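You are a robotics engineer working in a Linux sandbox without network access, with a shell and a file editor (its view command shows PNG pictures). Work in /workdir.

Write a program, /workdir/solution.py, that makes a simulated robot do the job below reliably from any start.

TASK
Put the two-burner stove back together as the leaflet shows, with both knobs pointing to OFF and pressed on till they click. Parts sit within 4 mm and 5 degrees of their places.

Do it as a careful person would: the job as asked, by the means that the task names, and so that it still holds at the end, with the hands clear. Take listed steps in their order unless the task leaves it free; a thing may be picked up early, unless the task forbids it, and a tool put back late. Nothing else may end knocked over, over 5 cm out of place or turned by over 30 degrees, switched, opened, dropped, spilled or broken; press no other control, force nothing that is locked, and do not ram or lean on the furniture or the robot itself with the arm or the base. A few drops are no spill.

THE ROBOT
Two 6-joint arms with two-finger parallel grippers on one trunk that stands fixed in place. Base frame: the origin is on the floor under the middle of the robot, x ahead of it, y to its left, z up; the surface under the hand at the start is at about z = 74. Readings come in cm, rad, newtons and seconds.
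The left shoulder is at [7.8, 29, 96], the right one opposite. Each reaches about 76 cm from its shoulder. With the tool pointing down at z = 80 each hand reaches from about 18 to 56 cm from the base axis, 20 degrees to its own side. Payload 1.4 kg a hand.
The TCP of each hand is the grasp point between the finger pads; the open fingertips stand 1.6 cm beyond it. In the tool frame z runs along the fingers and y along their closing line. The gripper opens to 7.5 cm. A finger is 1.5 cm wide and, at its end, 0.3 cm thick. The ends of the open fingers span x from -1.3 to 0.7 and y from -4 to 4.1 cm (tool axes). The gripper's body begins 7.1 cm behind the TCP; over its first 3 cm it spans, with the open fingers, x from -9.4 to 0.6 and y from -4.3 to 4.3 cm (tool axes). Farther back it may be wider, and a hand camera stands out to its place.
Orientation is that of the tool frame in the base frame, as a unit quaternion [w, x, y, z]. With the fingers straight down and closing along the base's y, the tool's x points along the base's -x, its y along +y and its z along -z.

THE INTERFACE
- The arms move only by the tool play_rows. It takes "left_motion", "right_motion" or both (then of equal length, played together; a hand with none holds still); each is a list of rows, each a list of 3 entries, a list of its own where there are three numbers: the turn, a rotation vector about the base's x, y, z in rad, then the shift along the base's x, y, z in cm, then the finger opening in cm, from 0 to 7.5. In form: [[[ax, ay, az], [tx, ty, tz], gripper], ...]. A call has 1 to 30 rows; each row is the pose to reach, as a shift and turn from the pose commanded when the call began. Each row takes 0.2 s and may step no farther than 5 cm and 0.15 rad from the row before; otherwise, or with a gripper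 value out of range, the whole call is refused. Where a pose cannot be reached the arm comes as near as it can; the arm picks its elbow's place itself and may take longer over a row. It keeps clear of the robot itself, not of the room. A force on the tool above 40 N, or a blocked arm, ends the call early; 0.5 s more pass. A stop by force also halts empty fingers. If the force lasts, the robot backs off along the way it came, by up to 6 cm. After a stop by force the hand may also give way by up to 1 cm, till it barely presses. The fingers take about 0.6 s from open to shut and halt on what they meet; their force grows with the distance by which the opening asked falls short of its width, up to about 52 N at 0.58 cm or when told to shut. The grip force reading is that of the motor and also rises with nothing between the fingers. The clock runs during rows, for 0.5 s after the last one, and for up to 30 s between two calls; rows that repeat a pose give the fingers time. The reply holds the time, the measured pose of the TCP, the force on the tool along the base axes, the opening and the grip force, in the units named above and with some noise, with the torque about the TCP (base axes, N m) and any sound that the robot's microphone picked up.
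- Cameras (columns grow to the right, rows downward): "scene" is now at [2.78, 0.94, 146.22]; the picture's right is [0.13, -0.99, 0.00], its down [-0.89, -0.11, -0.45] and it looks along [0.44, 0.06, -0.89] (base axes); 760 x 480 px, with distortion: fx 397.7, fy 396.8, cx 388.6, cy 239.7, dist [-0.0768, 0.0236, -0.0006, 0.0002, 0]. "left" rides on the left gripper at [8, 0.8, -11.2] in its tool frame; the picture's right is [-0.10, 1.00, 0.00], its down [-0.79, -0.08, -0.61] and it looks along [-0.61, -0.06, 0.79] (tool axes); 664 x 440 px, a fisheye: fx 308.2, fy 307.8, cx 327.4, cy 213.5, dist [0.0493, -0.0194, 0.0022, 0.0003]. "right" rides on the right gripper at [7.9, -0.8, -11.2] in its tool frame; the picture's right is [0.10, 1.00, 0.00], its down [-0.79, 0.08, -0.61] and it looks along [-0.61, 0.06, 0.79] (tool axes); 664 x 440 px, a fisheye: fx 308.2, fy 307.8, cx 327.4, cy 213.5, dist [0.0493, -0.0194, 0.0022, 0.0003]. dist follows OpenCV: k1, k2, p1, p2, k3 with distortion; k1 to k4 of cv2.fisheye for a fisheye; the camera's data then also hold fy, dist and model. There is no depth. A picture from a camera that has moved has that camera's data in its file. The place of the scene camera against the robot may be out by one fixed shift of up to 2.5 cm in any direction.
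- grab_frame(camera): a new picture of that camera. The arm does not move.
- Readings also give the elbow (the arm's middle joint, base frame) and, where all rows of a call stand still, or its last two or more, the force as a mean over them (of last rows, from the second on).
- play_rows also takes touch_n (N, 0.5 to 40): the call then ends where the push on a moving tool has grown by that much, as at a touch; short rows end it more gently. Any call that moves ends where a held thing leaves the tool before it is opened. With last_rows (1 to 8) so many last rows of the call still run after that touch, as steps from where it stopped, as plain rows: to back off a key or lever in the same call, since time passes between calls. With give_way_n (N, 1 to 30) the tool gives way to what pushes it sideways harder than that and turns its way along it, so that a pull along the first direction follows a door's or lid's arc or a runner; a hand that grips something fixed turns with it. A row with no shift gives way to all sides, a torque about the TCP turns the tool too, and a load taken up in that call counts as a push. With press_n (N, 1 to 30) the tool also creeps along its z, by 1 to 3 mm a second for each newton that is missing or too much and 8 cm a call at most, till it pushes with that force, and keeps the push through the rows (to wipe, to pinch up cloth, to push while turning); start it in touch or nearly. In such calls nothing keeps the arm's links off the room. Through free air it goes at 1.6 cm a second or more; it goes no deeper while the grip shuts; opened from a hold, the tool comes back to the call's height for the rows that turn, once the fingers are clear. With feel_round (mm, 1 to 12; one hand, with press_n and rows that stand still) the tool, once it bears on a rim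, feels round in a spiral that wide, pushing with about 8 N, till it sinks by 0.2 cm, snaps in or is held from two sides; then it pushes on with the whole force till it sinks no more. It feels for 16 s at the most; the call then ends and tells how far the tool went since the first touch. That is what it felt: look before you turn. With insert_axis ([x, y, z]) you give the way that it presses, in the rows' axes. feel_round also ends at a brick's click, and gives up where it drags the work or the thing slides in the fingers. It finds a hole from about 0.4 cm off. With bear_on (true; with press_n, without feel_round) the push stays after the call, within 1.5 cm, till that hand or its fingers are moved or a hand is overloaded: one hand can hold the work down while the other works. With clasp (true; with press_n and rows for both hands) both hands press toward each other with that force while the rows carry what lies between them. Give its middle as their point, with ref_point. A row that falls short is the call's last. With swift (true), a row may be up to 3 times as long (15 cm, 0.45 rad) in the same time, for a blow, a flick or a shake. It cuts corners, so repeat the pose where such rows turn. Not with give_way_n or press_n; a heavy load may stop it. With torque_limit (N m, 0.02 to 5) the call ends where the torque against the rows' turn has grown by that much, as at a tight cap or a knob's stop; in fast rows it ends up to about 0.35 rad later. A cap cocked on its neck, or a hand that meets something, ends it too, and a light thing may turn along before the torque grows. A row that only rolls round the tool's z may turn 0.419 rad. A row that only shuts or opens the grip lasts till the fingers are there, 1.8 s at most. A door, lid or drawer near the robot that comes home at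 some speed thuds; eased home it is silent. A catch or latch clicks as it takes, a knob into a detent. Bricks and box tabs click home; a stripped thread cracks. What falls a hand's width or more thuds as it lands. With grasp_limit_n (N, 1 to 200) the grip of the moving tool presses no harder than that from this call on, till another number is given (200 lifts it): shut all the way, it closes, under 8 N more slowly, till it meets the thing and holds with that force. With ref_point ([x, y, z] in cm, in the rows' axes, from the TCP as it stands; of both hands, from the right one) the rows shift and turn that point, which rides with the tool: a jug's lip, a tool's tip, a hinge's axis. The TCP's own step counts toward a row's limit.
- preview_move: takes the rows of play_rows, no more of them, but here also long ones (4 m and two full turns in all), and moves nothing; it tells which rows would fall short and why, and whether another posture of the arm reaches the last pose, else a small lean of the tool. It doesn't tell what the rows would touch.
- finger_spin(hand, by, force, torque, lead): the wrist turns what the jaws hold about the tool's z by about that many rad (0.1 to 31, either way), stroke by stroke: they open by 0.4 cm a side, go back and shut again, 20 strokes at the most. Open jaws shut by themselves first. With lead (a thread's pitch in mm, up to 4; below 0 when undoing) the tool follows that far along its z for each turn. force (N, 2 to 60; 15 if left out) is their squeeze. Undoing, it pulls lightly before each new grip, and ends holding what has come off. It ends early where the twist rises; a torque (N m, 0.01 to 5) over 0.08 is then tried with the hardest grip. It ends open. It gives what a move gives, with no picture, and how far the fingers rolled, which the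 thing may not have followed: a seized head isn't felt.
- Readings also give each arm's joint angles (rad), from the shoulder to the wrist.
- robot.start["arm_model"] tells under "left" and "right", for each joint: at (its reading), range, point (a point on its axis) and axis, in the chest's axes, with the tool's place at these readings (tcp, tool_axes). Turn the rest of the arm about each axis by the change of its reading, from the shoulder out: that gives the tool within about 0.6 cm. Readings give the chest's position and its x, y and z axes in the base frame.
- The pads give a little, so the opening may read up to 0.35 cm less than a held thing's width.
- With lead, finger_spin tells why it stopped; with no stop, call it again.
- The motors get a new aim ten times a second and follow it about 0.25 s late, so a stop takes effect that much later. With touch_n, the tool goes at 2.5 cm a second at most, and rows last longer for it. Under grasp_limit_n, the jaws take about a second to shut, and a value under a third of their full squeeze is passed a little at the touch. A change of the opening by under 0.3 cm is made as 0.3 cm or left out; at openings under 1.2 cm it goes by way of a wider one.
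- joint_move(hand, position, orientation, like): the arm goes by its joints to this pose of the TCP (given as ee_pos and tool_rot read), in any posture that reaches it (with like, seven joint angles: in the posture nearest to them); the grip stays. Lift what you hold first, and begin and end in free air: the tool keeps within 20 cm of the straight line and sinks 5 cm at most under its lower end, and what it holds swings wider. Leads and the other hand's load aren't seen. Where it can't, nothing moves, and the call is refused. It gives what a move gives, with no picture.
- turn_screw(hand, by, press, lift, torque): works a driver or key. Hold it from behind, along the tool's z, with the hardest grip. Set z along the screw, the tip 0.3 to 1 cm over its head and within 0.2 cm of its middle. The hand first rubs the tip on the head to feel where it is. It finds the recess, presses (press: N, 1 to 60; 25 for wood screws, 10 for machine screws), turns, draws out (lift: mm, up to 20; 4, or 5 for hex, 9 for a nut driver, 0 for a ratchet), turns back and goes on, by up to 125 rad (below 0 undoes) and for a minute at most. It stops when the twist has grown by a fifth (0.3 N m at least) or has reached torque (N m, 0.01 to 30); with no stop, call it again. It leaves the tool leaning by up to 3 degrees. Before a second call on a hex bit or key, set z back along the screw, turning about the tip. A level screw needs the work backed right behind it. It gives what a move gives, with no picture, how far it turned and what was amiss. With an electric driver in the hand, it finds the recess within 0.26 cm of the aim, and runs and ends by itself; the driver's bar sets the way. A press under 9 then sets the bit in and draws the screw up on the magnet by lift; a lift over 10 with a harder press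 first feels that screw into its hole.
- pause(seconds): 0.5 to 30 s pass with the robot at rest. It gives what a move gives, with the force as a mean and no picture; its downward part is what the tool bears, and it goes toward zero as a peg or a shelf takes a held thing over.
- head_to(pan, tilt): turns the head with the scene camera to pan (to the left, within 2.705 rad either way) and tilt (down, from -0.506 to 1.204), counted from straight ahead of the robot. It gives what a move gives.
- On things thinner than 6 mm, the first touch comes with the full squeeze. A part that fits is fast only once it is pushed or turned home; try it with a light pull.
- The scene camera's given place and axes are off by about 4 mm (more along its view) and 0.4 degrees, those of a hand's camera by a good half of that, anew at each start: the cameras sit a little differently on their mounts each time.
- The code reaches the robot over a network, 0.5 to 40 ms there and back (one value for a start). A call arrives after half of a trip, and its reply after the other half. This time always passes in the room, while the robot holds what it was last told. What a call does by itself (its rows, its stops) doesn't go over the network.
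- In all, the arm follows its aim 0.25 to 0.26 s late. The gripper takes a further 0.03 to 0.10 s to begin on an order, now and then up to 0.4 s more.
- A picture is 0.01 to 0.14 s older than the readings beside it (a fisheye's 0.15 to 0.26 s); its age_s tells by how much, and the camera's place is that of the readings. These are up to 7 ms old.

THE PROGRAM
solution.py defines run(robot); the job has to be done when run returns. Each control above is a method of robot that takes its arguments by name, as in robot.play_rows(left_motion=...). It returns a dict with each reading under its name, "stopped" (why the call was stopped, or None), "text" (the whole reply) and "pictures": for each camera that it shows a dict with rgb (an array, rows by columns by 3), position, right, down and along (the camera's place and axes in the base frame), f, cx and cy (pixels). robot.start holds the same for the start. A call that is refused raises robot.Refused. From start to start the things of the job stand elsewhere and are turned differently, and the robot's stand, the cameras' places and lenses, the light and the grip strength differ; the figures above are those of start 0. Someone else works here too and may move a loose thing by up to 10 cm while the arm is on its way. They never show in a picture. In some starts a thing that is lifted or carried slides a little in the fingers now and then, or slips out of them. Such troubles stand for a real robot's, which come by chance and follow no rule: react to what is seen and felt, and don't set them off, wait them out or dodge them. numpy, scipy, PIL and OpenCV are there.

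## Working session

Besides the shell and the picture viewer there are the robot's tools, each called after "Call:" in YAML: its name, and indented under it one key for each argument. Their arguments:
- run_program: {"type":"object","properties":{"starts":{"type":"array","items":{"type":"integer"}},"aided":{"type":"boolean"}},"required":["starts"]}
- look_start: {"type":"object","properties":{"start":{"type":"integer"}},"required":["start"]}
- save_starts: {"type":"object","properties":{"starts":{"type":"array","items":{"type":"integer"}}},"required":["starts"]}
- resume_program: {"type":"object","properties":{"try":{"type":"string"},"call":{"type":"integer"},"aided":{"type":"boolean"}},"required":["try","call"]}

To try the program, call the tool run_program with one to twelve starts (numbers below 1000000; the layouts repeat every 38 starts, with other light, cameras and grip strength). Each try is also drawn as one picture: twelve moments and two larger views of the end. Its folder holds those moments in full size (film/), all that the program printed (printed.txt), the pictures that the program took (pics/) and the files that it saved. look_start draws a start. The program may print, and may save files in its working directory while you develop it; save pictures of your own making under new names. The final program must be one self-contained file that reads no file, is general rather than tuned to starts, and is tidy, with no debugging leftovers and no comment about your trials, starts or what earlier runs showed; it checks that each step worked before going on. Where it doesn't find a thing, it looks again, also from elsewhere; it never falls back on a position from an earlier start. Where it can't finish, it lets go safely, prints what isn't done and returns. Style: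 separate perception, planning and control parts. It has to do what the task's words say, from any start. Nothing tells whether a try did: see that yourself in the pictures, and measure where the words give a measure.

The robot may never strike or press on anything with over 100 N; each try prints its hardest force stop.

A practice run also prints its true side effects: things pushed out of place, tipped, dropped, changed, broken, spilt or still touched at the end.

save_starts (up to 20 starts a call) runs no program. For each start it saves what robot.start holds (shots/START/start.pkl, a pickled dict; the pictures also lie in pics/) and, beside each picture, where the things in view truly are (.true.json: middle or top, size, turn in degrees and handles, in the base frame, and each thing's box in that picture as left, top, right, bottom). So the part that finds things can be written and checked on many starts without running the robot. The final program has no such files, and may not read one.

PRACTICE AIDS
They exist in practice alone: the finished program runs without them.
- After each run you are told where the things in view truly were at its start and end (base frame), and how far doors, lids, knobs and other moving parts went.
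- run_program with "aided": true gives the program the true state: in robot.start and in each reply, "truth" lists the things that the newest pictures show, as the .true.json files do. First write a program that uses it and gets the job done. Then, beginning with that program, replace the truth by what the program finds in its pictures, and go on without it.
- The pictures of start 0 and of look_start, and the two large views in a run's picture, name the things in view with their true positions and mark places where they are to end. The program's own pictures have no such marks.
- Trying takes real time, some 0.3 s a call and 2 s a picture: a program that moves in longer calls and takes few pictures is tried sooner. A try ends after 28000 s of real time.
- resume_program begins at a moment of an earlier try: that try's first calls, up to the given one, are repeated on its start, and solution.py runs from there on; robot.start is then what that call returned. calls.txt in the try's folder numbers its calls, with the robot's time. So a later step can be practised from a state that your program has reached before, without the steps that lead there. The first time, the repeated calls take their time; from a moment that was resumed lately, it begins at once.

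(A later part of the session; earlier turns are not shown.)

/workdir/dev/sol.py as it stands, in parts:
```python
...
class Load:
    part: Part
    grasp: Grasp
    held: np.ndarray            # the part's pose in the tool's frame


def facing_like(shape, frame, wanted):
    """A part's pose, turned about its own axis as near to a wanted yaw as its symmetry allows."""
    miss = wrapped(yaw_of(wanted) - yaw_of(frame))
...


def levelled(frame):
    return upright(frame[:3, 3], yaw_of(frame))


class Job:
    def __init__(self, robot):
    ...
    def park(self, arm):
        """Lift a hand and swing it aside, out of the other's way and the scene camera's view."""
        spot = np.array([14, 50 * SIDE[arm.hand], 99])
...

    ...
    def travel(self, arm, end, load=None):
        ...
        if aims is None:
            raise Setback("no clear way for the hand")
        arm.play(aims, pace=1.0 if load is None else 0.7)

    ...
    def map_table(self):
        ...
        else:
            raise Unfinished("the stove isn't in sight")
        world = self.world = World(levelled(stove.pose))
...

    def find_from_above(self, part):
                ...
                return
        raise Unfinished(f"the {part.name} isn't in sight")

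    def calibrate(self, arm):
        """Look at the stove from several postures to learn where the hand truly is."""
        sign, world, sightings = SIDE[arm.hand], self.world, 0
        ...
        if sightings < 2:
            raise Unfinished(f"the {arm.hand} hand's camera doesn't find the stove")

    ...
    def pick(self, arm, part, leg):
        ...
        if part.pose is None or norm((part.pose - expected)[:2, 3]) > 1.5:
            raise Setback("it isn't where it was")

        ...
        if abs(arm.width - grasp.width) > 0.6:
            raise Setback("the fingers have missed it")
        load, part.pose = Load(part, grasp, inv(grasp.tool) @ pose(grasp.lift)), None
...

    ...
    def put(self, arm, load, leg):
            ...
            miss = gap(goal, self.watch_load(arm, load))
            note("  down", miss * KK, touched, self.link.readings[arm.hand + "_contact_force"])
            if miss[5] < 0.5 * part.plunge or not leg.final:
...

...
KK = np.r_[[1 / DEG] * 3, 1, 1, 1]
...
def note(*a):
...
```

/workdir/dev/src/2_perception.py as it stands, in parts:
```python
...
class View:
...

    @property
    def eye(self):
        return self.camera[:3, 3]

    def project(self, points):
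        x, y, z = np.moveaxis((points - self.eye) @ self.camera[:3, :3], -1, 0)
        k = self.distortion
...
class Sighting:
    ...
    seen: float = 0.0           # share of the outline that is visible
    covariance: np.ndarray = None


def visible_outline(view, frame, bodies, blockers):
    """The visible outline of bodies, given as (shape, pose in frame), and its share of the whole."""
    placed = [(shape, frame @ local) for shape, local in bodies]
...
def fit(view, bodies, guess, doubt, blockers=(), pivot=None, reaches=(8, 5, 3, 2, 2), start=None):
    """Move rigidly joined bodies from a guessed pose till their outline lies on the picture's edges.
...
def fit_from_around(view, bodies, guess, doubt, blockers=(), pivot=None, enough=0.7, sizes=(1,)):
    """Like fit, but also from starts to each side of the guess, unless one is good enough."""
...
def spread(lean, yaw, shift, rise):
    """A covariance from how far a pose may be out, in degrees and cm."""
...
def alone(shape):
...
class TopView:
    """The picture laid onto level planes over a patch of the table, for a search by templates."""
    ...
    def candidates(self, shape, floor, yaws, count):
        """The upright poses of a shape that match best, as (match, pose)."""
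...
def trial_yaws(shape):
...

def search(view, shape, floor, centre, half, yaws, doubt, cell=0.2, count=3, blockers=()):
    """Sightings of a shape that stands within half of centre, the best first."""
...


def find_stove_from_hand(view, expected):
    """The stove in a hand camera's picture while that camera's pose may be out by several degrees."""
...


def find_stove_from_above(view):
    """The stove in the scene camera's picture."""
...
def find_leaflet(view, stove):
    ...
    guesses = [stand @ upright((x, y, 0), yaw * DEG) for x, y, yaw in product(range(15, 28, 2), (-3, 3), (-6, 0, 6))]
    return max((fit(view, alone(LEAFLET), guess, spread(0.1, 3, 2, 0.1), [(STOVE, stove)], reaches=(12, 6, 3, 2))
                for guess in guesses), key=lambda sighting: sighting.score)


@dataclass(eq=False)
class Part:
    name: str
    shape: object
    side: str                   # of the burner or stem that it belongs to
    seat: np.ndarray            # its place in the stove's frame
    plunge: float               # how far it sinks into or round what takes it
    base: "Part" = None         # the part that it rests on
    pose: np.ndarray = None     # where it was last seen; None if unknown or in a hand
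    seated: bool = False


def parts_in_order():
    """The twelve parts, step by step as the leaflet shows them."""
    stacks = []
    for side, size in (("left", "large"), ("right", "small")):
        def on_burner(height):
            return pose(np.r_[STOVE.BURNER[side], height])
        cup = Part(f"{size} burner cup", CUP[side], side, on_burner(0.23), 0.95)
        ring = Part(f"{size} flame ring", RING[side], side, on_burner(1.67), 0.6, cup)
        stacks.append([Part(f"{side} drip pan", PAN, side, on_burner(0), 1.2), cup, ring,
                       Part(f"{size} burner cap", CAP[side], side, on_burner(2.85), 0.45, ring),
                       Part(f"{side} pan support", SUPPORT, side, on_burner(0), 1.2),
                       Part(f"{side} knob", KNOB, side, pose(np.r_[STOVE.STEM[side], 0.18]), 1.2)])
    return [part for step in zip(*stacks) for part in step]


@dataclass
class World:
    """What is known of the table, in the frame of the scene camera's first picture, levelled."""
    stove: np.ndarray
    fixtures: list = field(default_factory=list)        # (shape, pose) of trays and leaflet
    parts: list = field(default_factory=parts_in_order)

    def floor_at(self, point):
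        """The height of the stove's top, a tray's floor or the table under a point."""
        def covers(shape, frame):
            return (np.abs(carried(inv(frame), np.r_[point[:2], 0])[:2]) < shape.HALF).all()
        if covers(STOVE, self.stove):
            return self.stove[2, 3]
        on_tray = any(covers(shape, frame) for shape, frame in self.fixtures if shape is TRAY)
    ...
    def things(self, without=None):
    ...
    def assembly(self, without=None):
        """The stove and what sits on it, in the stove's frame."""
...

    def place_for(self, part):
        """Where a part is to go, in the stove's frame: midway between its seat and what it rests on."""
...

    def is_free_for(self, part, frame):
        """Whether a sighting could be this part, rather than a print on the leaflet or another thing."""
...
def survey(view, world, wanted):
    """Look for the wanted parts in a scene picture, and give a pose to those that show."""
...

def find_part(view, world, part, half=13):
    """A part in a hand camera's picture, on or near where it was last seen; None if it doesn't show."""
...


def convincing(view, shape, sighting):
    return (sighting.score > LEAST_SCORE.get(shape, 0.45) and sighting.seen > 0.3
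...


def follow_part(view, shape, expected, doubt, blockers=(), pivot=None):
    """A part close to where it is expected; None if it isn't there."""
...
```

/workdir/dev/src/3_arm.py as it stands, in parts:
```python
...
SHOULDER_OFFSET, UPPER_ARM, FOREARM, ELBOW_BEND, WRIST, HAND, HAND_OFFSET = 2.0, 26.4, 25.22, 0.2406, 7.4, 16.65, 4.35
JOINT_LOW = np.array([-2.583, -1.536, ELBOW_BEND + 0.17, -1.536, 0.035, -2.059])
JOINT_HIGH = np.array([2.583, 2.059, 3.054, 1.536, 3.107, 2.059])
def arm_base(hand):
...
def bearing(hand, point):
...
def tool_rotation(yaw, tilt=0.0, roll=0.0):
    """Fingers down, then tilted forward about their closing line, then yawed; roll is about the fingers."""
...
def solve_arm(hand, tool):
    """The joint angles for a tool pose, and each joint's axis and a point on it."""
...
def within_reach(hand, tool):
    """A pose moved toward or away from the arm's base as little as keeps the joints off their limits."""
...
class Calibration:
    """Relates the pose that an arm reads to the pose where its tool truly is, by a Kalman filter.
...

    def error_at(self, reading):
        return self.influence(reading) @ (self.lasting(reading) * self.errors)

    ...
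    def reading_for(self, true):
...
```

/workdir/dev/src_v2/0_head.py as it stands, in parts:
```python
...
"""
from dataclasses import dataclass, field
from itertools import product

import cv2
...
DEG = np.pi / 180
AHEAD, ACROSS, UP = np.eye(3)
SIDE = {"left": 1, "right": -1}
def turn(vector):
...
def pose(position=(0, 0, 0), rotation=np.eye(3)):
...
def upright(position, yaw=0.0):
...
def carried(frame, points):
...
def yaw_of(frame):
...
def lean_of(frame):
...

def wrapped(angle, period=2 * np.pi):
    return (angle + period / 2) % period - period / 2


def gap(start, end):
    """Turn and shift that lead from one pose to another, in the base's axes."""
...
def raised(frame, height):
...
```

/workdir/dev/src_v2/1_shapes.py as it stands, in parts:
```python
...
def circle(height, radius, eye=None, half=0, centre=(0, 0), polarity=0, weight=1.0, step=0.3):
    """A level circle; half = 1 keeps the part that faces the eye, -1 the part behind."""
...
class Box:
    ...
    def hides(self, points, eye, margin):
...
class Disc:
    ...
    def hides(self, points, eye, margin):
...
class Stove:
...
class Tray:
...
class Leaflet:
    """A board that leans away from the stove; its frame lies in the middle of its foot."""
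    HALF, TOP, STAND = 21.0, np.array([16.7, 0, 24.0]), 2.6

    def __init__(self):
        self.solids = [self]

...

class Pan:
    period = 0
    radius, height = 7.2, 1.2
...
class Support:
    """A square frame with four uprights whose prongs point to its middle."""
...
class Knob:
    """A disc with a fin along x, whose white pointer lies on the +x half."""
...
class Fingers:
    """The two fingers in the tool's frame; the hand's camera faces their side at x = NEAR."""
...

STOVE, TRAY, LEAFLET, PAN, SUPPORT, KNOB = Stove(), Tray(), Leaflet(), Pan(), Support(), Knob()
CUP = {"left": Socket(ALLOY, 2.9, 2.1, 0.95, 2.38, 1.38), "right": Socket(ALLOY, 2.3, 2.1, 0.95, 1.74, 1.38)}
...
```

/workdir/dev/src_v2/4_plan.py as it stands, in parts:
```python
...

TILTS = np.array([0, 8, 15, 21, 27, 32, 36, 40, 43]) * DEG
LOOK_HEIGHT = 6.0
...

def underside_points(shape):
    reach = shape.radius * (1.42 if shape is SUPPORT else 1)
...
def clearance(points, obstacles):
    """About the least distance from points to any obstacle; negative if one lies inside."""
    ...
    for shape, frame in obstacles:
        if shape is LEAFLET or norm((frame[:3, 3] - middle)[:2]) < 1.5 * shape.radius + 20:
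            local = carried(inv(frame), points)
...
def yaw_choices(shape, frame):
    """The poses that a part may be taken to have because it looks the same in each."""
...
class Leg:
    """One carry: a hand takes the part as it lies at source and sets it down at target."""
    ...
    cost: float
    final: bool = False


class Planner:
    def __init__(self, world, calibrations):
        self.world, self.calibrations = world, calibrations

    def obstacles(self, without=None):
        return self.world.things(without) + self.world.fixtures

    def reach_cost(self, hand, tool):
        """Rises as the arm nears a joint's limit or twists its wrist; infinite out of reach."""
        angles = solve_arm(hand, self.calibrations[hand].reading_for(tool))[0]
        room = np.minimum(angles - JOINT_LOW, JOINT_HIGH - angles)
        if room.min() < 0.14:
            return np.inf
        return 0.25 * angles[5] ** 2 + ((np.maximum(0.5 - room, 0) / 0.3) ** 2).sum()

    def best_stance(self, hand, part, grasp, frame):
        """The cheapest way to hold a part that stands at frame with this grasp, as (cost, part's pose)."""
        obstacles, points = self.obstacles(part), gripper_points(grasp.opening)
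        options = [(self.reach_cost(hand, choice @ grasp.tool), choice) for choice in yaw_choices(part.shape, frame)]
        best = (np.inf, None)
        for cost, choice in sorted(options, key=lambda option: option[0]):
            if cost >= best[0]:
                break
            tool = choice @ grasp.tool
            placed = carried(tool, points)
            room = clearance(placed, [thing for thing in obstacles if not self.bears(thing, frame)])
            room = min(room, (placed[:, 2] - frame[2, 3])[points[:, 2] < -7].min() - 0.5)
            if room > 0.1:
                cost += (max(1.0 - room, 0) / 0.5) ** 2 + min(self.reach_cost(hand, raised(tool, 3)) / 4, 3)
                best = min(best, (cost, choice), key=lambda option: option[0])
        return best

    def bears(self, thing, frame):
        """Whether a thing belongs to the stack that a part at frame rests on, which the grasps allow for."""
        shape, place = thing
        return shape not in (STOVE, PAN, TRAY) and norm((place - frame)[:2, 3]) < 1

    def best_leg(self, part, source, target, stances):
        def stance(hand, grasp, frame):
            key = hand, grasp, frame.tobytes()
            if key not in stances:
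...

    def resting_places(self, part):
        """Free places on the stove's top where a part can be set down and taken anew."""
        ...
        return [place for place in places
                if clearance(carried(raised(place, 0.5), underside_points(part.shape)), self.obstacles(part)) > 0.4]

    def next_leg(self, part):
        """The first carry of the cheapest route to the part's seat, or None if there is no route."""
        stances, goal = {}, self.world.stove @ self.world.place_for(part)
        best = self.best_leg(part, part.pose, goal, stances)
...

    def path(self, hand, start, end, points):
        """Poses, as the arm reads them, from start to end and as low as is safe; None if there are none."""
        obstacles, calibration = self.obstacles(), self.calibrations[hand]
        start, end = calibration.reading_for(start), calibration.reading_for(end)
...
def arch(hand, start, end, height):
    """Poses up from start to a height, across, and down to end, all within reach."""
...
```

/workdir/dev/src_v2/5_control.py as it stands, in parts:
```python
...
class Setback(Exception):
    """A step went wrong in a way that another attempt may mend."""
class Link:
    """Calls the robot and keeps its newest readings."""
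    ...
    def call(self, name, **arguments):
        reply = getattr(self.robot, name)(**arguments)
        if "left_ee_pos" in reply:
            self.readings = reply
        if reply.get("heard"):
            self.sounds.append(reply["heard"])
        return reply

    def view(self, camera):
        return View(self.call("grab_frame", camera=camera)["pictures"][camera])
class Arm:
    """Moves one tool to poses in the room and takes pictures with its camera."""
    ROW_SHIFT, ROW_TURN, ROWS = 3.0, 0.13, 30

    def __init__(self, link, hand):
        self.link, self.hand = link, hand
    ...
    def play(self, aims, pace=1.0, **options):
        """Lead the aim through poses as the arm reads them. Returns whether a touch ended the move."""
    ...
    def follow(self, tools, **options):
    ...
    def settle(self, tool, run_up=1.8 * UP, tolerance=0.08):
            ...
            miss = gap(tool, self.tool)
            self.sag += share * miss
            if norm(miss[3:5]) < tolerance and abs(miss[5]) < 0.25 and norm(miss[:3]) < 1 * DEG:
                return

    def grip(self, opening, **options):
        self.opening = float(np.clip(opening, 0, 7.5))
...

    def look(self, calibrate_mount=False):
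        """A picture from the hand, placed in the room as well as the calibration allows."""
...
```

```bash
cd /workdir/dev; python - <<'E'
def sub(p,a,b):
    s=open(p).read(); assert s.count(a)==1,(p,a,s.count(a)); open(p,'w').write(s.replace(a,b))
def between(p,a,b,new):
    s=open(p).read(); i=s.index(a); j=s.index(b,i) if b else len(s); open(p,'w').write(s[:i]+new+s[j:])
p='src/1_shapes.py'
sub(p,'''    HALF, TOP, STAND = 21.0, np.array([16.7, 0, 24.0]), 2.6
''','''    HALF, TOP, STAND = 21.0, np.array([16.7, 0, 24.0]), 2.6
    radius = np.inf
''')
sub(p,'''class Pan:
''','''class Trunk:
    """The beam that carries the robot's arms, and their feet, in the base frame."""
    radius = np.inf
    solids = [Box((-20, -42.5, 70), (16.8, 42.5, 89.4))] + [Disc(6, 89, 101, (6, 30 * sign)) for sign in SIDE.values()]


class Wall:
    """The wall at the table's right end, as seen from the stove's middle."""
    radius = np.inf
    solids = [Box((-100, -120, -100), (100, -79, 100))]


class Pan:
''')
sub(p,'STOVE, TRAY, LEAFLET, PAN, SUPPORT, KNOB = Stove(), Tray(), Leaflet(), Pan(), Support(), Knob()','STOVE, TRAY, LEAFLET, TRUNK, WALL = Stove(), Tray(), Leaflet(), Trunk(), Wall()\nPAN, SUPPORT, KNOB = Pan(), Support(), Knob()')

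p='src/0_head.py'
sub(p,'''def wrapped(''','''def levelled(frame):
    return upright(frame[:3, 3], yaw_of(frame))


def wrapped(''')

p='src/2_perception.py'
sub(p,'''    seated: bool = False
''','''    home: bool = False          # it was felt or heard to go all the way down at its seat
    seated: bool = False        # and was seen to stay there
''')
sub(p,'''    def place_for(self, part):''','''    def move_stove(self, frame):
        for part in self.parts:
            if part.seated:
                part.pose = frame @ inv(self.stove) @ part.pose
        self.stove = frame

    def place_for(self, part):''')
between(p,'def find_part(','def convincing(','''def as_it_lies(frame):
    """A part's pose, levelled unless it clearly leans."""
    return frame if lean_of(frame) > 4.5 * DEG else levelled(frame)


def find_part(view, world, part, around, half=13):
    """A part within half of a point in a hand camera's picture; None if it doesn't show."""
    shape, blockers, doubt = part.shape, world.things(without=part), spread(4, 8, 0.6, 0.5)
    top, table = TopView(view, around[:2], np.full(2, half + shape.radius), 0.15), world.stove[2, 3] - STOVE.HEIGHT
    for floors in (around[2] + np.array([0, 0.7, -0.6]), table + np.array([0.3, 1.5, 6.2, 7.2, 8.2])):
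        guesses = [guess for floor in floors for _, guess in top.candidates(shape, floor, trial_yaws(shape), 3)]
        sightings = sorted((fit(view, alone(shape), guess, doubt, blockers) for guess in guesses),
                           key=lambda sighting: -sighting.score * min(1, 2 * sighting.seen))
        for sighting in sightings[:4]:
            sighting = fit_from_around(view, alone(shape), sighting.pose, doubt, blockers, enough=0.55)
            point = sighting.pose[:3, 3]
            note("  candidate", part.name, point, sighting.score, sighting.seen, lean_of(sighting.pose) / DEG)
            if (convincing(view, shape, sighting) and -1.2 < point[2] - world.floor_at(point) < 4.5
                    and (norm(point - around) < 1.2 or world.is_free_for(part, sighting.pose))):
                return as_it_lies(sighting.pose)
    return None


''')
open(p,'a').write('''

def see_seated(view, world, part):
    """A part's pose if a hand camera's picture agrees with its being in its seat, else None."""
    seat = world.stove @ part.seat
    seen = follow_part(view, part.shape, seat, spread(3, 3, 0.3, 0.05), world.things(without=part))
    if seen is None:
        return None
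    miss = gap(seat, seen)
    note("  seat", part.name, miss * KK)
    askew = part.shape.period and abs(miss[2]) > 4 * DEG
    return seen if norm(miss[3:5]) < 0.38 and norm(miss[:2]) < 4.5 * DEG and not askew else None
''')

p='src/3_arm.py'
sub(p,'ELBOW_BEND + 0.17','ELBOW_BEND + 0.08')
sub(p,'''    def error_at(self, reading):''','''    @property
    def base(self):
        """The robot's base frame in the room."""
        return pose(self.errors[21:24])

    def error_at(self, reading):''')

p='src/4_plan.py'
sub(p,'TILTS = np.array([0, 8, 15, 21, 27, 32, 36, 40, 43]) * DEG','TILTS = np.array([0, 8, 15, 21, 27, 32, 36, 40, 44, 48, 52]) * DEG')
between(p,'@dataclass(eq=False)\nclass Grasp','def underside_points','''@dataclass(eq=False)
class Grasp:
    tool: np.ndarray            # the tool's pose in the part's frame
    width: float                # between the pads while they hold
    opening: float              # on the way in and out
    way_out: np.ndarray         # a shift, in the part's frame, that takes the open fingers clear
    cost: float
    play: tuple                 # how far the part may turn (degrees) and shift in the fingers, in the tool's axes
    exact: bool = True          # whether the part can be seated from this grasp
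    shove: float = 0.0          # how far the fingers push the part ahead on their way in

    def doubt(self, tool):
        axes = np.kron(np.eye(2), tool[:3, :3]) * np.multiply(self.play, [DEG] * 3 + [1] * 3)
        return axes @ axes.T

    @property
    def entry(self):
        """The tool's pose as the fingers begin to shut, in the frame of the part as it lay."""
        return pose(AHEAD * self.shove) @ self.tool

    @property
    def clear(self):
        return pose(self.way_out) @ self.tool

    @property
    def lift(self):
        """How far the lower finger raises the part as it shuts."""
        return self.tool[:3, 1] * np.sign(np.round(self.tool[2, 1], 3)) * (self.opening - self.width) / 2

    def holds(self, width):
        return -min(0.6, self.width / 2) < width - self.width < 0.6


def pinch(shape, point, tip_height, yaw, width, opening, tilt):
    """From above: the pads meet at a point, with the fingers' lowest corner at tip_height."""
    rotation, above = tool_rotation(yaw, tilt), point[2] - tip_height
    behind = above * np.tan(min(tilt, 40 * DEG))
    before = min(above / max(np.tan(tilt), 1e-6), (Fingers.NEAR - Fingers.FAR) * np.cos(tilt))
    corner = point - UP * above - turn(UP * yaw)[:, 0] * (before - behind) / 2
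    return Grasp(pose(corner - rotation @ (Fingers.NEAR, 0, Fingers.TIP), rotation), width, opening,
                 UP * (shape.height - tip_height + 0.9), (tilt / (25 * DEG)) ** 2, (2, 5, 2, 0.3, 0.15, 0.3), tilt < 38 * DEG)


def aslant(lower_tip, slant, roll, opening):
    """The tool's pose with one finger over the other, both slanting toward the part's middle."""
    rotation, upward = tool_rotation(0, slant, roll), np.array([np.cos(slant), 0, np.sin(slant)])
    return pose(lower_tip + upward * opening / 2 - rotation[:, 2] * Fingers.TIP, rotation)


def rim_pinch(roll):
    """One finger under a drip pan's rim and the other over it."""
    tool = aslant((-6.15, 0, 0.35), 56 * DEG, roll, 1.5)
    return Grasp(tool, 0.4, 1.5, -2.6 * tool[:3, 2], 0, (5, 3, 3, 0.25, 0.2, 0.25))


def wall_pinch(shape, roll, shove):
    """One finger under a socket's band and the other in its recess; this reaches farthest."""
    width = (shape.radius - shape.recess_radius + shape.height - shape.band_bottom) * np.sqrt(0.5)
    tool = aslant((0.15 - shape.radius, 0, shape.band_bottom - 0.35), 45 * DEG, roll, width + 0.8)
    way_out = np.array([-2.0, 0, 1.4 + 0.7 * shove])
    return Grasp(tool, width, width + 0.8, way_out, 5.5 + 1.5 * shove, (8, 4, 4, 0.3, 0.25, 0.3), False, shove)


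def grasps_for(shape):
    rolls = (np.pi / 2, -np.pi / 2)
    if shape is PAN:
        return [rim_pinch(roll) for roll in rolls]
    if shape is SUPPORT:
        ways = [((-4.1, 0, 4.75), 3.9, 0, 0.45, 2.5)]
    elif shape is KNOB:
        ways = [((0, 0, 1.6), 0.95, yaw, 1.06, 2.8) for yaw in (0, np.pi)]
    else:
        middle = (shape.band_bottom + shape.height) / 2 - 0.1
        ways = [((0, 0, middle), shape.band_bottom - 0.2, 0, 2 * shape.radius, min(2 * shape.radius + 1.6, 7.5))]
    grasps = [pinch(shape, *way, tilt) for way, tilt in product(ways, TILTS)]
    if isinstance(shape, Socket):
        grasps += [wall_pinch(shape, roll, shove) for roll, shove in product(rolls, (0, 0.8, 1.6))]
    return grasps


@cache
def gripper_points(opening):
    """Points on the outside of the fingers, the gripper's body, the wrist and the camera, in the tool's frame."""
    depth, thickness = np.array(Fingers.THICKNESS + ((-7.0, 2.45),))[::-1].T
    points = [(x, sign * (opening / 2 + share * np.interp(z, depth, thickness)), z)
              for z in (*np.arange(Fingers.TIP, -1.1, -0.45), -1.7, -2.4, -3.1, -3.8, -5.4, -7.0)
              for x in np.linspace(Fingers.NEAR, Fingers.FAR - Fingers.FLARE * (Fingers.TIP - z), 3)
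              for sign, share in product((1, -1), (0, 1))]
    points += product(np.linspace(-9.4, 0.6, 5), np.linspace(-4.3, 4.3, 5), (-7.1, -10.1))
    points += [point for z in (-13, -16.5, -20) for point in circle(z, 4, centre=(-HAND_OFFSET, 0), step=3)[:, :3]]
    points += [(x, y, z) for y in (-2.4, 0, 2.4)
               for x, z in ((10.1, -11.5), (9.2, -10.3), (8.3, -9.1), (5.9, -10.9), (7.7, -13.3), (3.5, -13.5))]
    return np.array(points)


''')
sub(p,"if shape is LEAFLET or norm((frame[:3, 3] - middle)[:2]) < 1.5 * shape.radius + 20:","if norm((frame[:3, 3] - middle)[:2]) < 1.5 * shape.radius + 22:")
between(p,'class Planner:','    def resting_places','''class Planner:
    def __init__(self, world, calibrations):
        self.world, self.calibrations = world, calibrations
        self.shunned = []       # (hand, tool pose) where something went wrong

    def obstacles(self, hand, without=None):
        return (self.world.things(without) + self.world.fixtures
                + [(TRUNK, self.calibrations[hand].base), (WALL, pose(self.world.stove[:3, 3]))])

    def shun(self, leg):
        self.shunned += [(leg.hand, frame @ leg.grasp.tool) for frame in (leg.source, leg.target)]

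    def reach_cost(self, hand, tool, margin=0.14):
        """Rises as the arm nears a joint's limit or twists its wrist; infinite out of reach."""
        angles = solve_arm(hand, self.calibrations[hand].reading_for(tool))[0]
        room = np.minimum(angles - JOINT_LOW, JOINT_HIGH - angles)
        if room.min() < margin:
            return np.inf
        return 0.25 * angles[5] ** 2 + ((np.maximum(0.5 - room, 0) / 0.3) ** 2).sum()

    def crowding_cost(self, hand, part, frame, tool, opening):
        """Rises as the gripper nears other things while it is at a part; infinite if it meets one."""
        points, trunk = gripper_points(opening), self.calibrations[hand].base
        placed, obstacles = carried(tool, points), self.obstacles(hand, part)
        beneath = [shape not in (STOVE, PAN, TRAY) and norm((place - frame)[:2, 3]) < 1 for shape, place in obstacles]
        heights = placed[:, 2] - min(self.world.floor_at(frame[:3, 3]), frame[2, 3])
        room = min(clearance(placed, [thing for thing, below in zip(obstacles, beneath) if not below]),
                   heights[points[:, 2] < -7].min() - 0.3)
        part_and_eye = carried(inv(trunk), [frame[:3, 3], carried(tool, (8, 0, -11.2)) + 5 * UP])
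        if (room < 0.1 or heights.min() < -0.1 or clearance(placed, compress(obstacles, beneath)) < 0
                or TRUNK.solids[0].hides(part_and_eye[:1], part_and_eye[1], 1.5)[0]):
            return np.inf
        return (max(1.0 - room, 0) / 0.5) ** 2

    def best_stance(self, hand, part, grasp, frame, taking):
        """The cheapest way to hold a part that stands at frame with this grasp, as (cost, part's pose)."""
        grip, best = grasp.entry if taking else grasp.tool, (np.inf, None)
        options = [(self.reach_cost(hand, choice @ grip), choice) for choice in yaw_choices(part.shape, frame)]
        for cost, choice in sorted(options, key=lambda option: option[0]):
            if cost >= best[0]:
                break
            tool = choice @ grip
            cost += self.crowding_cost(hand, part, frame, tool, grasp.opening)
            cost += min(self.reach_cost(hand, raised(tool, 3)) / 4, 3)
            cost += sum(2.0 for other, before in self.shunned
                        if other == hand and norm(gap(before, tool) / np.repeat([0.3, 3], 3)) < 1)
            best = min(best, (cost, choice), key=lambda option: option[0])
        return best

    def best_leg(self, part, grasps, source, target, final, stances):
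        def stance(hand, grasp, frame, taking):
            key = hand, grasp, frame.tobytes(), taking
            if key not in stances:
                stances[key] = self.best_stance(hand, part, grasp, frame, taking)
            return stances[key]
        best = Leg(None, None, None, None, np.inf, final)
        for hand, grasp in product(SIDE, grasps):
            if grasp.cost < best.cost and (grasp.exact or not final):
                taking, start = stance(hand, grasp, source, True)
                if grasp.cost + taking < best.cost:
                    setting, end = stance(hand, grasp, target, False)
                    if grasp.cost + taking + setting < best.cost:
                        best = Leg(hand, grasp, start, end, grasp.cost + taking + setting, final)
        return best

''')
sub(p,"    final: bool = False\n","    final: bool                 # whether target is the part's seat\n")
sub(p,"underside_points(part.shape)), self.obstacles(part)) > 0.4]","underside_points(part.shape)), self.world.things(part)) > 0.4]")
between(p,'        stances, goal = {}','    def path(','''        grasps, stances, goal = grasps_for(part.shape), {}, self.world.stove @ self.world.place_for(part)
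        best = self.best_leg(part, grasps, part.pose, goal, True, stances)
        total, detour = best.cost, 4.0
        for place in self.resting_places(part) if total > detour else []:
            first = self.best_leg(part, grasps, part.pose, place, False, stances)
            if first.cost + detour < total:
                cost = first.cost + detour + self.best_leg(part, grasps, place, goal, True, stances).cost
                if cost < total:
                    best, total = first, cost
        return best if total < np.inf else None

''')
sub(p,"obstacles, calibration = self.obstacles(), self.calibrations[hand]","obstacles, calibration = self.obstacles(hand), self.calibrations[hand]")
sub('src/0_head.py',"from itertools import product","from functools import cache\nfrom itertools import compress, product")

p='src/5_control.py'
sub(p,'''        reply = getattr(self.robot, name)(**arguments)
''','''        try:
            reply = getattr(self.robot, name)(**arguments)
        except self.robot.Refused as refusal:
            raise Setback(refusal) from refusal
''')
sub(p,"            self.sag += share * miss\n","            self.sag = np.clip(self.sag + share * miss, -self.MOST_SAG, self.MOST_SAG)\n")
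sub(p,"    ROW_SHIFT, ROW_TURN, ROWS = 3.0, 0.13, 30\n","    ROW_SHIFT, ROW_TURN, ROWS = 3.0, 0.13, 30\n    MOST_SAG = np.repeat([5 * DEG, 2.0], 3)\n")
sub(p,'''    def grip(self''','''    def lift(self, height, **options):
        self.play([within_reach(self.hand, raised(self.aim, height * share)) for share in (0.33, 0.66, 1)], **options)

    def grip(self''')
E
cat > src/6_task.py <<'E'
# ======================================================================================
# The task
# ======================================================================================

TRIAL_OFFSETS = np.array([(0, 0), (0, 0), (0.2, 0), (-0.2, 0), (0, 0.2), (0, -0.2)])
ATTEMPTS = 8


class Unfinished(Exception):
    """The job can't be taken any further."""


@dataclass
class Load:
    part: Part
    grasp: Grasp
    held: np.ndarray            # the part's pose in the tool's frame
    origin: np.ndarray          # where it was taken from


def facing_like(shape, frame, wanted):
    """A part's pose, turned about its own axis as near to a wanted yaw as its symmetry allows."""
    miss = wrapped(yaw_of(wanted) - yaw_of(frame))
    return frame @ upright((0, 0, 0), miss - (wrapped(miss, shape.period) if shape.period else 0))


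class Job:
    def __init__(self, robot):
        self.link = Link(robot)
        self.arms = {hand: Arm(self.link, hand) for hand in SIDE}
        self.world = self.planner = self.working = self.load = None

    def run(self):
        for arm in self.arms.values():
            self.park(arm)
        self.map_table()
        for hand in SIDE:
            self.calibrate(self.take_turn(hand))
        for part in self.world.parts:
            self.install(part)
        for part in self.doubtful_parts():
            part.seated = False
            self.install(part)

    # ---- getting about

    def park(self, arm):
        """Lift a hand and swing it aside, out of the other's way and the scene camera's view."""
        spot = np.array([14, 50 * SIDE[arm.hand], 99])
        end = pose(spot, tool_rotation(bearing(arm.hand, spot)))
        for height in (95, 99, 103):
            with suppress(Setback):
                arm.play(sum(arch(arm.hand, arm.reading, end, height), []))
                return
        raise Unfinished(f"the {arm.hand} arm is blocked")

    def take_turn(self, hand):
        if self.working not in (None, hand):
            self.park(self.arms[self.working])
        self.working = hand
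        return self.arms.get(hand)

    def travel(self, arm, end):
        points, load = gripper_points(arm.opening), self.load
        if load is not None:
            points = np.vstack([points, carried(load.held, underside_points(load.part.shape))])
        aims = self.planner.path(arm.hand, arm.tool, end, points)
        if aims is None:
            raise Setback("no clear way for the hand")
        arm.play(aims, pace=1.0 if load is None else 0.7)

    # ---- looking from above

    def scene_view(self, pan):
        self.take_turn(None)
        self.link.call("head_to", pan=pan, tilt=1.0)
        return self.link.view("scene")

    def map_table(self):
        for pan in (0.0, 0.25, -0.25):
            view = self.scene_view(pan)
            stove = find_stove_from_above(view)
            if stove.score > 0.5:
                break
        else:
            raise Unfinished("the stove isn't in sight")
        world = self.world = World(levelled(stove.pose))
        view.camera = world.stove @ inv(stove.pose) @ view.camera
        world.fixtures = [(TRAY, frame) for frame in find_trays(view, world)] + [(LEAFLET, find_leaflet(view, world.stove))]
        survey(view, world, world.parts)
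        self.planner = Planner(world, {hand: arm.calibration for hand, arm in self.arms.items()})

    def placed_scene_view(self, pan):
        """A scene picture whose camera is placed by the stove, unless the stove itself has moved."""
        view, world = self.scene_view(pan), self.world
        stove = fit(view, world.assembly(), world.stove, spread(0.4, 0.4, 0.5, 0.5))
        note("scene", pan, stove.score, gap(world.stove, stove.pose) * KK)
        if stove.score > 0.4:
            view.camera = world.stove @ inv(stove.pose) @ view.camera
        elif (stove := find_stove_from_above(view)).score > 0.45:
            world.move_stove(upright(np.r_[stove.pose[:2, 3], world.stove[2, 3]], yaw_of(stove.pose)))
        return view

    def look_over_table(self, pan=0.0):
        """Find the loose parts anew; one that doesn't show keeps the pose that it had."""
        view = self.placed_scene_view(pan)
        before = {part: part.pose for part in self.world.parts if not part.seated and not part.home}
        for part in before:
            part.pose = None
        survey(view, self.world, list(before))
        for part, frame in before.items():
            if frame is not None and (part.pose is None or norm((part.pose - frame)[:2, 3]) < 1.5):
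                part.pose = frame

    def doubtful_parts(self):
        """Those uppermost parts that the scene camera doesn't show in their places."""
        view, world = self.placed_scene_view(0.0), self.world
        covered = [part.base for part in world.parts]
        return [part for part in world.parts if part not in covered and not shows_in_place(view, world, part)]

    # ---- looking from a hand

    def calibrate(self, arm):
        """Look at the stove from several postures to learn where the hand truly is."""
        sign, world, sightings = SIDE[arm.hand], self.world, 0
        for x, y, height, yaw, tilt in ((-8, 12, 14, -15, 0), (-5, 6, 11, -10, 20), (-6, 16, 11, -75, 0), (-8, 6, 11, 25, 0)):
            spot = carried(world.stove, (x, sign * y, height))
            tools = [pose(spot + back * (arm_base(arm.hand) - spot) * (1, 1, 0), tool_rotation(sign * yaw * DEG, tilt * DEG))
                     for back in (0, 0.1, 0.2, 0.3)]
            with suppress(Setback):
                self.travel(arm, min(tools, key=lambda tool: round(min(self.planner.reach_cost(arm.hand, tool), 99) / 2)))
            view = arm.look(calibrate_mount=not sightings)
            stove = fit(view, alone(STOVE), world.stove, arm.doubt, pivot=arm.tool[:3, 3], reaches=(3, 2),
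                        start=find_stove_from_hand(view, world.stove).pose)
            note("calibrate", arm.hand, stove.score, gap(arm.tool, world.stove @ inv(stove.pose) @ arm.tool) * KK)
            if stove.score > 0.55:
                arm.correct(view, world.stove @ inv(stove.pose), stove.covariance)
                sightings += 1
        if sightings < 2:
            raise Unfinished(f"the {arm.hand} hand's camera doesn't find the stove")

    def register(self, arm, view, part, place):
        """Correct the arm and its view by the stove and by what a part, now at place, is to rest on."""
        world = self.world
        landmarks = alone(STOVE) + ([(part.base.shape, inv(world.stove) @ part.base.pose)] if part.base else [])
        blockers = [(other.shape, other.pose) for other in world.parts
                    if other.pose is not None and other not in (part, part.base)] + [(part.shape, place)]
        stove = fit_from_around(view, landmarks, world.stove, arm.doubt, blockers, arm.tool[:3, 3], enough=0.6, sizes=(2,))
        note("  stove", gap(arm.tool, world.stove @ inv(stove.pose) @ arm.tool) * KK, stove.score, stove.seen)
        if stove.score > 0.45:
            arm.correct(view, world.stove @ inv(stove.pose), stove.covariance)
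        return stove.score > 0.45

    def watch_load(self, arm, over_stove=True):
        """Measure how the held part sits in the fingers. Returns whether the stove was recognised."""
        view, tool, load = arm.look(), arm.tool, self.load
        seen = follow_part(view, load.part.shape, tool @ load.held, load.grasp.doubt(tool), pivot=tool[:3, 3])
        if seen is not None:
            load.held = inv(tool) @ seen
        return over_stove and self.register(arm, view, load.part, tool @ load.held)

    def locate(self, part, hint):
        """Look for a part till it shows: near a hint with a hand, from above, then everywhere with the hands."""
        spots = [carried(self.world.stove, (x, y, 0)) for x, y in ((22, -38), (-3, -42), (0, 0), (-3, 42), (22, 38))]
        looks = [partial(self.look_over_table, pan) for pan in (0.0, 0.5, -0.5)]
        looks += [partial(self.look_from_hand, part, spot, yaw) for yaw in (0.0, 0.6, -0.6) for spot in spots]
        if hint is not None:
            looks.insert(0, partial(self.look_from_hand, part, hint, 0.0))
        for look in looks:
            with suppress(Setback):
                look()
            if part.pose is not None:
                return
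        raise Unfinished(f"the {part.name} isn't in sight")

    def look_from_hand(self, part, spot, yaw):
        arm = self.take_turn("left" if spot[1] > 0 else "right")
        spot, heading = np.r_[spot[:2], self.world.floor_at(spot)], bearing(arm.hand, spot) + yaw
        arm.opening = 7.5
        self.travel(arm, within_reach(arm.hand, pose(spot + turn(UP * heading) @ (-9, 0, 15), tool_rotation(heading, 20 * DEG))))
        part.pose = find_part(arm.look(), self.world, part, spot, 20)

    # ---- one part

    def install(self, part):
        hint = None
        for _ in range(ATTEMPTS):
            if part.pose is None:
                self.locate(part, hint)
            leg = self.planner.next_leg(part)
            if leg is None:
                note("no route for", part.name, part.pose[:3, 3])
                hint, part.pose = part.pose[:3, 3], None
                continue
            note("==", part.name, leg.hand, "final" if leg.final else "rest", "cost", leg.cost, "tilt", np.arccos(-leg.grasp.tool[2, 2]) / DEG, "w", leg.grasp.width, leg.grasp.shove, "yaws", yaw_of(leg.source) / DEG, yaw_of(leg.target) / DEG)
            arm = self.take_turn(leg.hand)
            try:
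                if self.approach(arm, part, leg):
                    self.pick(arm, part, leg)
                    self.put(arm, leg.target, leg.final)
                hint = leg.target[:3, 3]
            except Setback as reason:
                note("SETBACK", str(reason)[:80], arm.width)
                self.planner.shun(leg)
                hint = self.recover(arm)
                self.look_over_table()
            if part.seated:
                return
        raise Unfinished(f"the {part.name} can't be brought to its place")

    def approach(self, arm, part, leg):
        """Bring the open fingers up to a part. Returns False if the leg doesn't suit what shows there."""
        shape, grasp, world = part.shape, leg.grasp, self.world
        arm.opening = grasp.opening
        self.travel(arm, raised(leg.source @ grasp.clear, 4))
        view = arm.look()
        if part.home and self.register(arm, view, part, part.pose) and self.accept(view, part):
            return False
        seen = find_part(view, world, part, part.pose[:3, 3])
        if self.as_planned(part, seen, leg):
            arm.settle(part.pose @ grasp.clear, self.run_up(part, grasp), 0.3)
            view = arm.look()
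            seen = follow_part(view, shape, part.pose, spread(2, 5, 0.3, 0.3), world.things(without=part))
            return self.as_planned(part, find_part(view, world, part, part.pose[:3, 3]) if seen is None else seen, leg)
        return False

    def as_planned(self, part, seen, leg):
        """Note where a part was seen. Returns whether the leg can still take it from there."""
        if seen is None:
            part.pose, part.home = None, False
            raise Setback("it isn't where it was")
        part.pose = facing_like(part.shape, as_it_lies(seen), leg.source)
        step = gap(leg.source, part.pose)
        note("  seen", step * KK)
        return (norm(step[3:]) < 1.5 and norm(step[:2]) < 7 * DEG and abs(step[2]) < 15 * DEG
                and self.planner.reach_cost(leg.hand, part.pose @ leg.grasp.entry, margin=0.04) < np.inf)

    @staticmethod
    def run_up(part, grasp):
        return part.pose[:3, :3] @ grasp.way_out * 0.5

    def pick(self, arm, part, leg):
        grasp, origin = leg.grasp, part.pose
        arm.settle(origin @ grasp.clear, self.run_up(part, grasp), 0.15)
        touched = arm.follow([origin @ grasp.entry], pace=0.16, touch_n=12)
        arm.grip(0)
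        note("  grip", gap(origin @ grasp.entry, arm.tool) * KK, touched, "width", arm.width, grasp.width)
        part.home = False
        if not grasp.holds(arm.width):
            raise Setback("the fingers have missed it")
        self.load, part.pose = Load(part, grasp, inv(grasp.tool) @ pose(grasp.lift), origin @ pose(AHEAD * grasp.shove)), None
        arm.lift(3)
        self.watch_load(arm, over_stove=False)
        note("  in hand", gap(origin, origin @ grasp.tool @ self.load.held) * KK)

    def put(self, arm, goal, final):
        """Carry the held part to a place on the stove, let go of it and look at it."""
        part = self.load.part
        hover = (part.plunge if final else 0.3) + 0.55
        self.travel(arm, raised(goal @ inv(self.load.held), hover + LOOK_HEIGHT))
        recognised = self.watch_load(arm)
        if final:
            part.home = self.seat(arm, goal, hover, recognised)
        else:
            self.set_down(arm, goal)
        self.release(arm, goal)
        view = arm.look()
        self.register(arm, view, part, goal)
        if not self.accept(view, part):
            part.pose = find_part(view, self.world, part, goal[:3, 3])

    def accept(self, view, part):
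        """Take a part as seated if it went home and the picture agrees."""
        seen = see_seated(view, self.world, part) if part.home else None
        if seen is not None:
            part.pose, part.seated = seen, True
        return part.seated

    def line_up(self, arm, goal):
        """Bring the held part to a pose, by sight. Returns whether the stove was recognised."""
        recognised = False
        for _ in range(3):
            arm.settle(goal @ inv(self.load.held))
            recognised |= self.watch_load(arm)
            miss = gap(arm.tool @ self.load.held, goal)
            note("  servo", miss * KK)
            if norm(miss[3:5]) < 0.13 and abs(miss[5]) < 0.4 and norm(miss[:3]) < 2.5 * DEG:
                break
        return recognised

    def seat(self, arm, goal, hover, recognised):
        """Lower the held part into its seat. Returns whether it went home."""
        load = self.load
        for offset in TRIAL_OFFSETS:
            if not (self.line_up(arm, pose(np.r_[offset, hover]) @ goal) or recognised):
                raise Setback("the stove isn't where it was")
            self.link.sounds.clear()
            touched = arm.follow([pose(np.r_[offset, -0.15]) @ goal @ inv(load.held)], pace=0.16, touch_n=12)
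            self.watch_load(arm)
            miss = gap(goal, arm.tool @ load.held)
            note("  down", miss * KK, touched, self.link.readings[arm.hand + "_contact_force"])
            if miss[5] < 0.5 * load.part.plunge:
                return load.part.shape is not KNOB or self.press_on(arm)
            arm.lift(hover + 0.5, pace=0.3)
        raise Setback("it doesn't go down")

    def press_on(self, arm):
        """Push a knob down its stem. Returns whether it clicked."""
        for force in (20, 26, 30):
            if not self.link.clicked:
                arm.play([arm.aim] * 10, press_n=force, insert_axis=[0, 0, -1])
        return self.link.clicked

    def set_down(self, arm, place):
        """Stand the held part on a level surface."""
        arm.settle(raised(place, 1.0) @ inv(self.load.held), tolerance=0.3)
        arm.follow([raised(place, -0.3) @ inv(self.load.held)], pace=0.16, touch_n=12)

    def release(self, arm, place):
        load, self.load = self.load, None
        load.part.pose = place
        if load.grasp.lift[2] > 0:
            arm.follow([raised(arm.tool, load.grasp.lift[2])])
        arm.grip(min(load.grasp.opening, arm.width + 1.4))
        arm.play([within_reach(arm.hand, pose(place[:3, :3] @ load.grasp.way_out) @ arm.aim)], pace=0.4)
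        arm.lift(3, pace=0.4)

    def recover(self, arm):
        """After a setback: put back what is still held, and draw away. Returns where a lost part may lie."""
        load, lost_at = self.load, None
        if load is not None and arm.width > load.grasp.width / 2:
            with suppress(Setback):
                arm.lift(2, pace=0.4)
                self.travel(arm, raised(load.origin, 3) @ inv(load.held))
                self.set_down(arm, load.origin)
                self.release(arm, load.origin)
        if self.load is not None:
            lost_at, self.load = (arm.tool @ load.held)[:3, 3], None
            if arm.width > load.grasp.width / 2:
                with suppress(Setback):
                    arm.play([raised(arm.aim, self.world.floor_at(lost_at) - lost_at[2])], pace=0.16, touch_n=12)
        with suppress(Setback):
            arm.grip(max(arm.opening, arm.width + 1.4))
            arm.play([within_reach(arm.hand, arm.aim @ pose(-2 * UP))], pace=0.4)
        with suppress(Setback):
            arm.lift(3)
        return lost_at


def run(robot):
    job = Job(robot)
    try:
        job.run()
    except (Unfinished, Setback) as reason:
        parts = parts_in_order() if job.world is None else job.world.parts
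        print(f"Stopped: {reason}. Not in place:", ", ".join(part.name for part in parts if not part.seated))
    with suppress(Unfinished):
        job.take_turn(None)
E
python - <<'E'
def sub(p,a,b):
    s=open(p).read(); assert s.count(a)==1,(p,a,s.count(a)); open(p,'w').write(s.replace(a,b))
sub('src/0_head.py',"from dataclasses import dataclass, field\nfrom functools import cache\n","from contextlib import suppress\nfrom dataclasses import dataclass, field\nfrom functools import cache, partial\n")
sub('src/5_control.py','''    def view(self, camera):''','''    @property
    def clicked(self):
        return any(word in sound for sound in self.sounds for word in ("snap", "click"))

    def view(self, camera):''')
sub('src/5_control.py','self.sounds.append(reply["heard"])','self.sounds.append(str(reply["heard"]))')
p='src/2_perception.py'
s=open(p).read(); i=s.index('def search('); j=s.index('def find_stove_from_hand'); open(p,'w').write(s[:i]+s[j:])
sub(p,'''    return max((fit(view, alone(LEAFLET), guess, spread(0.1, 3, 2, 0.1), [(STOVE, stove)], reaches=(12, 6, 3, 2))
                for guess in guesses), key=lambda sighting: sighting.score)
''','''    return max((fit(view, alone(LEAFLET), guess, spread(0.1, 3, 2, 0.1), [(STOVE, stove)], reaches=(12, 6, 3, 2))
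                for guess in guesses), key=lambda sighting: sighting.score).pose


def find_trays(view, stove):
    """The poses of the trays that show to either side of the stove."""
    for sign in SIDE.values():
        top = TopView(view, stove[:2, 3] + (3, 43 * sign), (34, 30), 0.35)
        guesses = top.candidates(TRAY, stove[2, 3] - STOVE.HEIGHT, np.arange(-16, 17, 2) * DEG, 2)
        tray = max((fit(view, alone(TRAY), guess, spread(0.2, 3, 1, 0.1), [(STOVE, stove)]) for _, guess in guesses),
                   key=Sighting.merit)
        if tray.score > 0.5:
            yield levelled(tray.pose)
''')
sub(p,'''    covariance: np.ndarray = None
''','''    covariance: np.ndarray = None

    def merit(self):
        return self.score * min(1, 2 * self.seen)
''')
sub(p,'''        sightings = sorted((fit(view, alone(shape), guess, doubt, blockers) for guess in guesses),
                           key=lambda sighting: -sighting.score * min(1, 2 * sighting.seen))
        for sighting in sightings[:4]:''','''        sightings = [fit(view, alone(shape), guess, doubt, blockers) for guess in guesses]
        for sighting in sorted(sightings, key=Sighting.merit, reverse=True)[:4]:''')
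open(p,'a').write('''

def shows_in_place(view, world, part):
    """Whether a scene picture shows a part where it is known to be."""
    sighting = fit(view, alone(part.shape), part.pose, spread(2, 3, 0.3, 0.05), world.things(without=part), reaches=(3, 2, 2))
    note("  final", part.name, sighting.score, sighting.seen, gap(part.pose, sighting.pose) * KK)
    return sighting.score > 0.3 and norm((sighting.pose - part.pose)[:2, 3]) < 0.6
''')
sub('src/6_task.py','find_trays(view, world)]','find_trays(view, world.stove)]')
E
./build.sh; cat > /tmp/t11.py <<'E'
import sys,time; sys.path.insert(0,'/workdir/dev')
from data import *
import os
for run in sys.argv[1:]:
    V=[x for x in load(run,[0,1,2] if run[:3]=='007' else [0])[:3] if x is not None and x.cam=='scene']; v=min(V,key=lambda v:abs(v.camera[1,2]))
    st=find_stove_from_above(v); w=World(levelled(st.pose)); v.camera=w.stove@inv(st.pose)@v.camera
    w.fixtures=[(TRAY,f) for f in find_trays(v,w.stove)]+[(LEAFLET,find_leaflet(v,w.stove))]; survey(v,w,w.parts)
    P=Planner(w,{h:Calibration(h) for h in SIDE}); out=[]; t0=time.time()
    for p in w.parts:
        if p.pose is None: out.append(p.name+' UNSEEN'); p.pose=w.stove@p.seat; p.seated=True; continue
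        for _ in range(3):
            l=P.next_leg(p)
            if l is None: out.append(p.name+' NO ROUTE'); break
            tilt=np.arccos(-l.grasp.tool[2,2])/DEG
            if not l.final or l.cost>3: out.append(f"{p.name[0]}-{p.name.split()[-1]} {l.hand[0]} {'F' if l.final else 'R'} c{l.cost:.1f} t{tilt:.0f} w{l.grasp.width:.1f} s{l.grasp.shove} d{norm((p.pose[:3,3]-arm_base(l.hand))[:2]):.1f}")
            p.pose=l.target
            if l.final: break
        p.pose=w.stove@p.seat; p.seated=True
    print(run,len(w.fixtures),f'{time.time()-t0:.0f}s',' | '.join(out))
E
python /tmp/t11.py 007_start{4,7,8,15} 014_start{2,10} & python /tmp/t11.py 007_start{16,20,25,12} 014_start{6,11}; wait
```

```text
007_start4 3 10s l-cup r R c5.5 t52 w5.8 s0.0 d70.2 | r-knob r R c0.4 t8 w1.1 s0.0 d32.3
007_start7 3 10s l-cup r R c1.1 t21 w5.8 s0.0 d55.0 | l-cap r R c1.1 t0 w6.2 s0.0 d39.4
007_start8 3 10s l-cup r R c3.7 t40 w5.8 s0.0 d65.1 | l-cap r R c1.2 t8 w6.2 s0.0 d42.5
007_start15 3 14s l-cup r R c7.8 t45 w1.2 s0 d71.2 | s-cup l R c1.2 t27 w4.6 s0.0 d59.2 | s-cap l R c1.2 t8 w5.0 s0.0 d40.6
014_start2 3 13s l-cup r R c3.7 t36 w5.8 s0.0 d60.1 | l-cap r R c1.1 t0 w6.2 s0.0 d42.2 | l-knob l R c2.6 t21 w1.1 s0.0 d32.0 | r-knob r R c0.6 t8 w1.1 s0.0 d31.6
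014_start10 3 5s l-cup r R c0.0 t0 w5.8 s0.0 d44.3 | left knob NO ROUTE
007_start16 3 21s l-cup r R c10.5 t45 w1.2 s0 d70.9 | s-cup l R c2.1 t36 w4.6 s0.0 d62.5 | small flame ring NO ROUTE | s-cap l R c1.0 t0 w5.0 s0.0 d43.1
007_start20 3 7s l-cup r R c0.5 t8 w5.8 s0.0 d49.9 | l-cap l F c3.1 t27 w6.2 s0.0 d57.9
007_start25 3 14s l-cup r R c5.0 t48 w5.8 s0.0 d68.9 | s-cup l F c4.5 t36 w4.6 s0.0 d54.9 | s-cap l F c5.9 t36 w5.0 s0.0 d33.6
007_start12 3 4s s-cup l F c3.7 t27 w4.6 s0.0 d54.6 | r-knob r R c0.2 t0 w1.1 s0.0 d23.6
014_start6 3 16s s-cup l R c2.1 t27 w4.6 s0.0 d54.5 | s-cap l R c1.0 t0 w5.0 s0.0 d37.5 | l-knob l R c2.2 t8 w1.1 s0.0 d28.6 | r-knob r R c0.9 t0 w1.1 s0.0 d26.0
014_start11 3 8s l-cup r F c5.6 t36 w5.8 s0.0 d61.8 | l-cap r R c1.1 t0 w6.2 s0.0 d36.1
```

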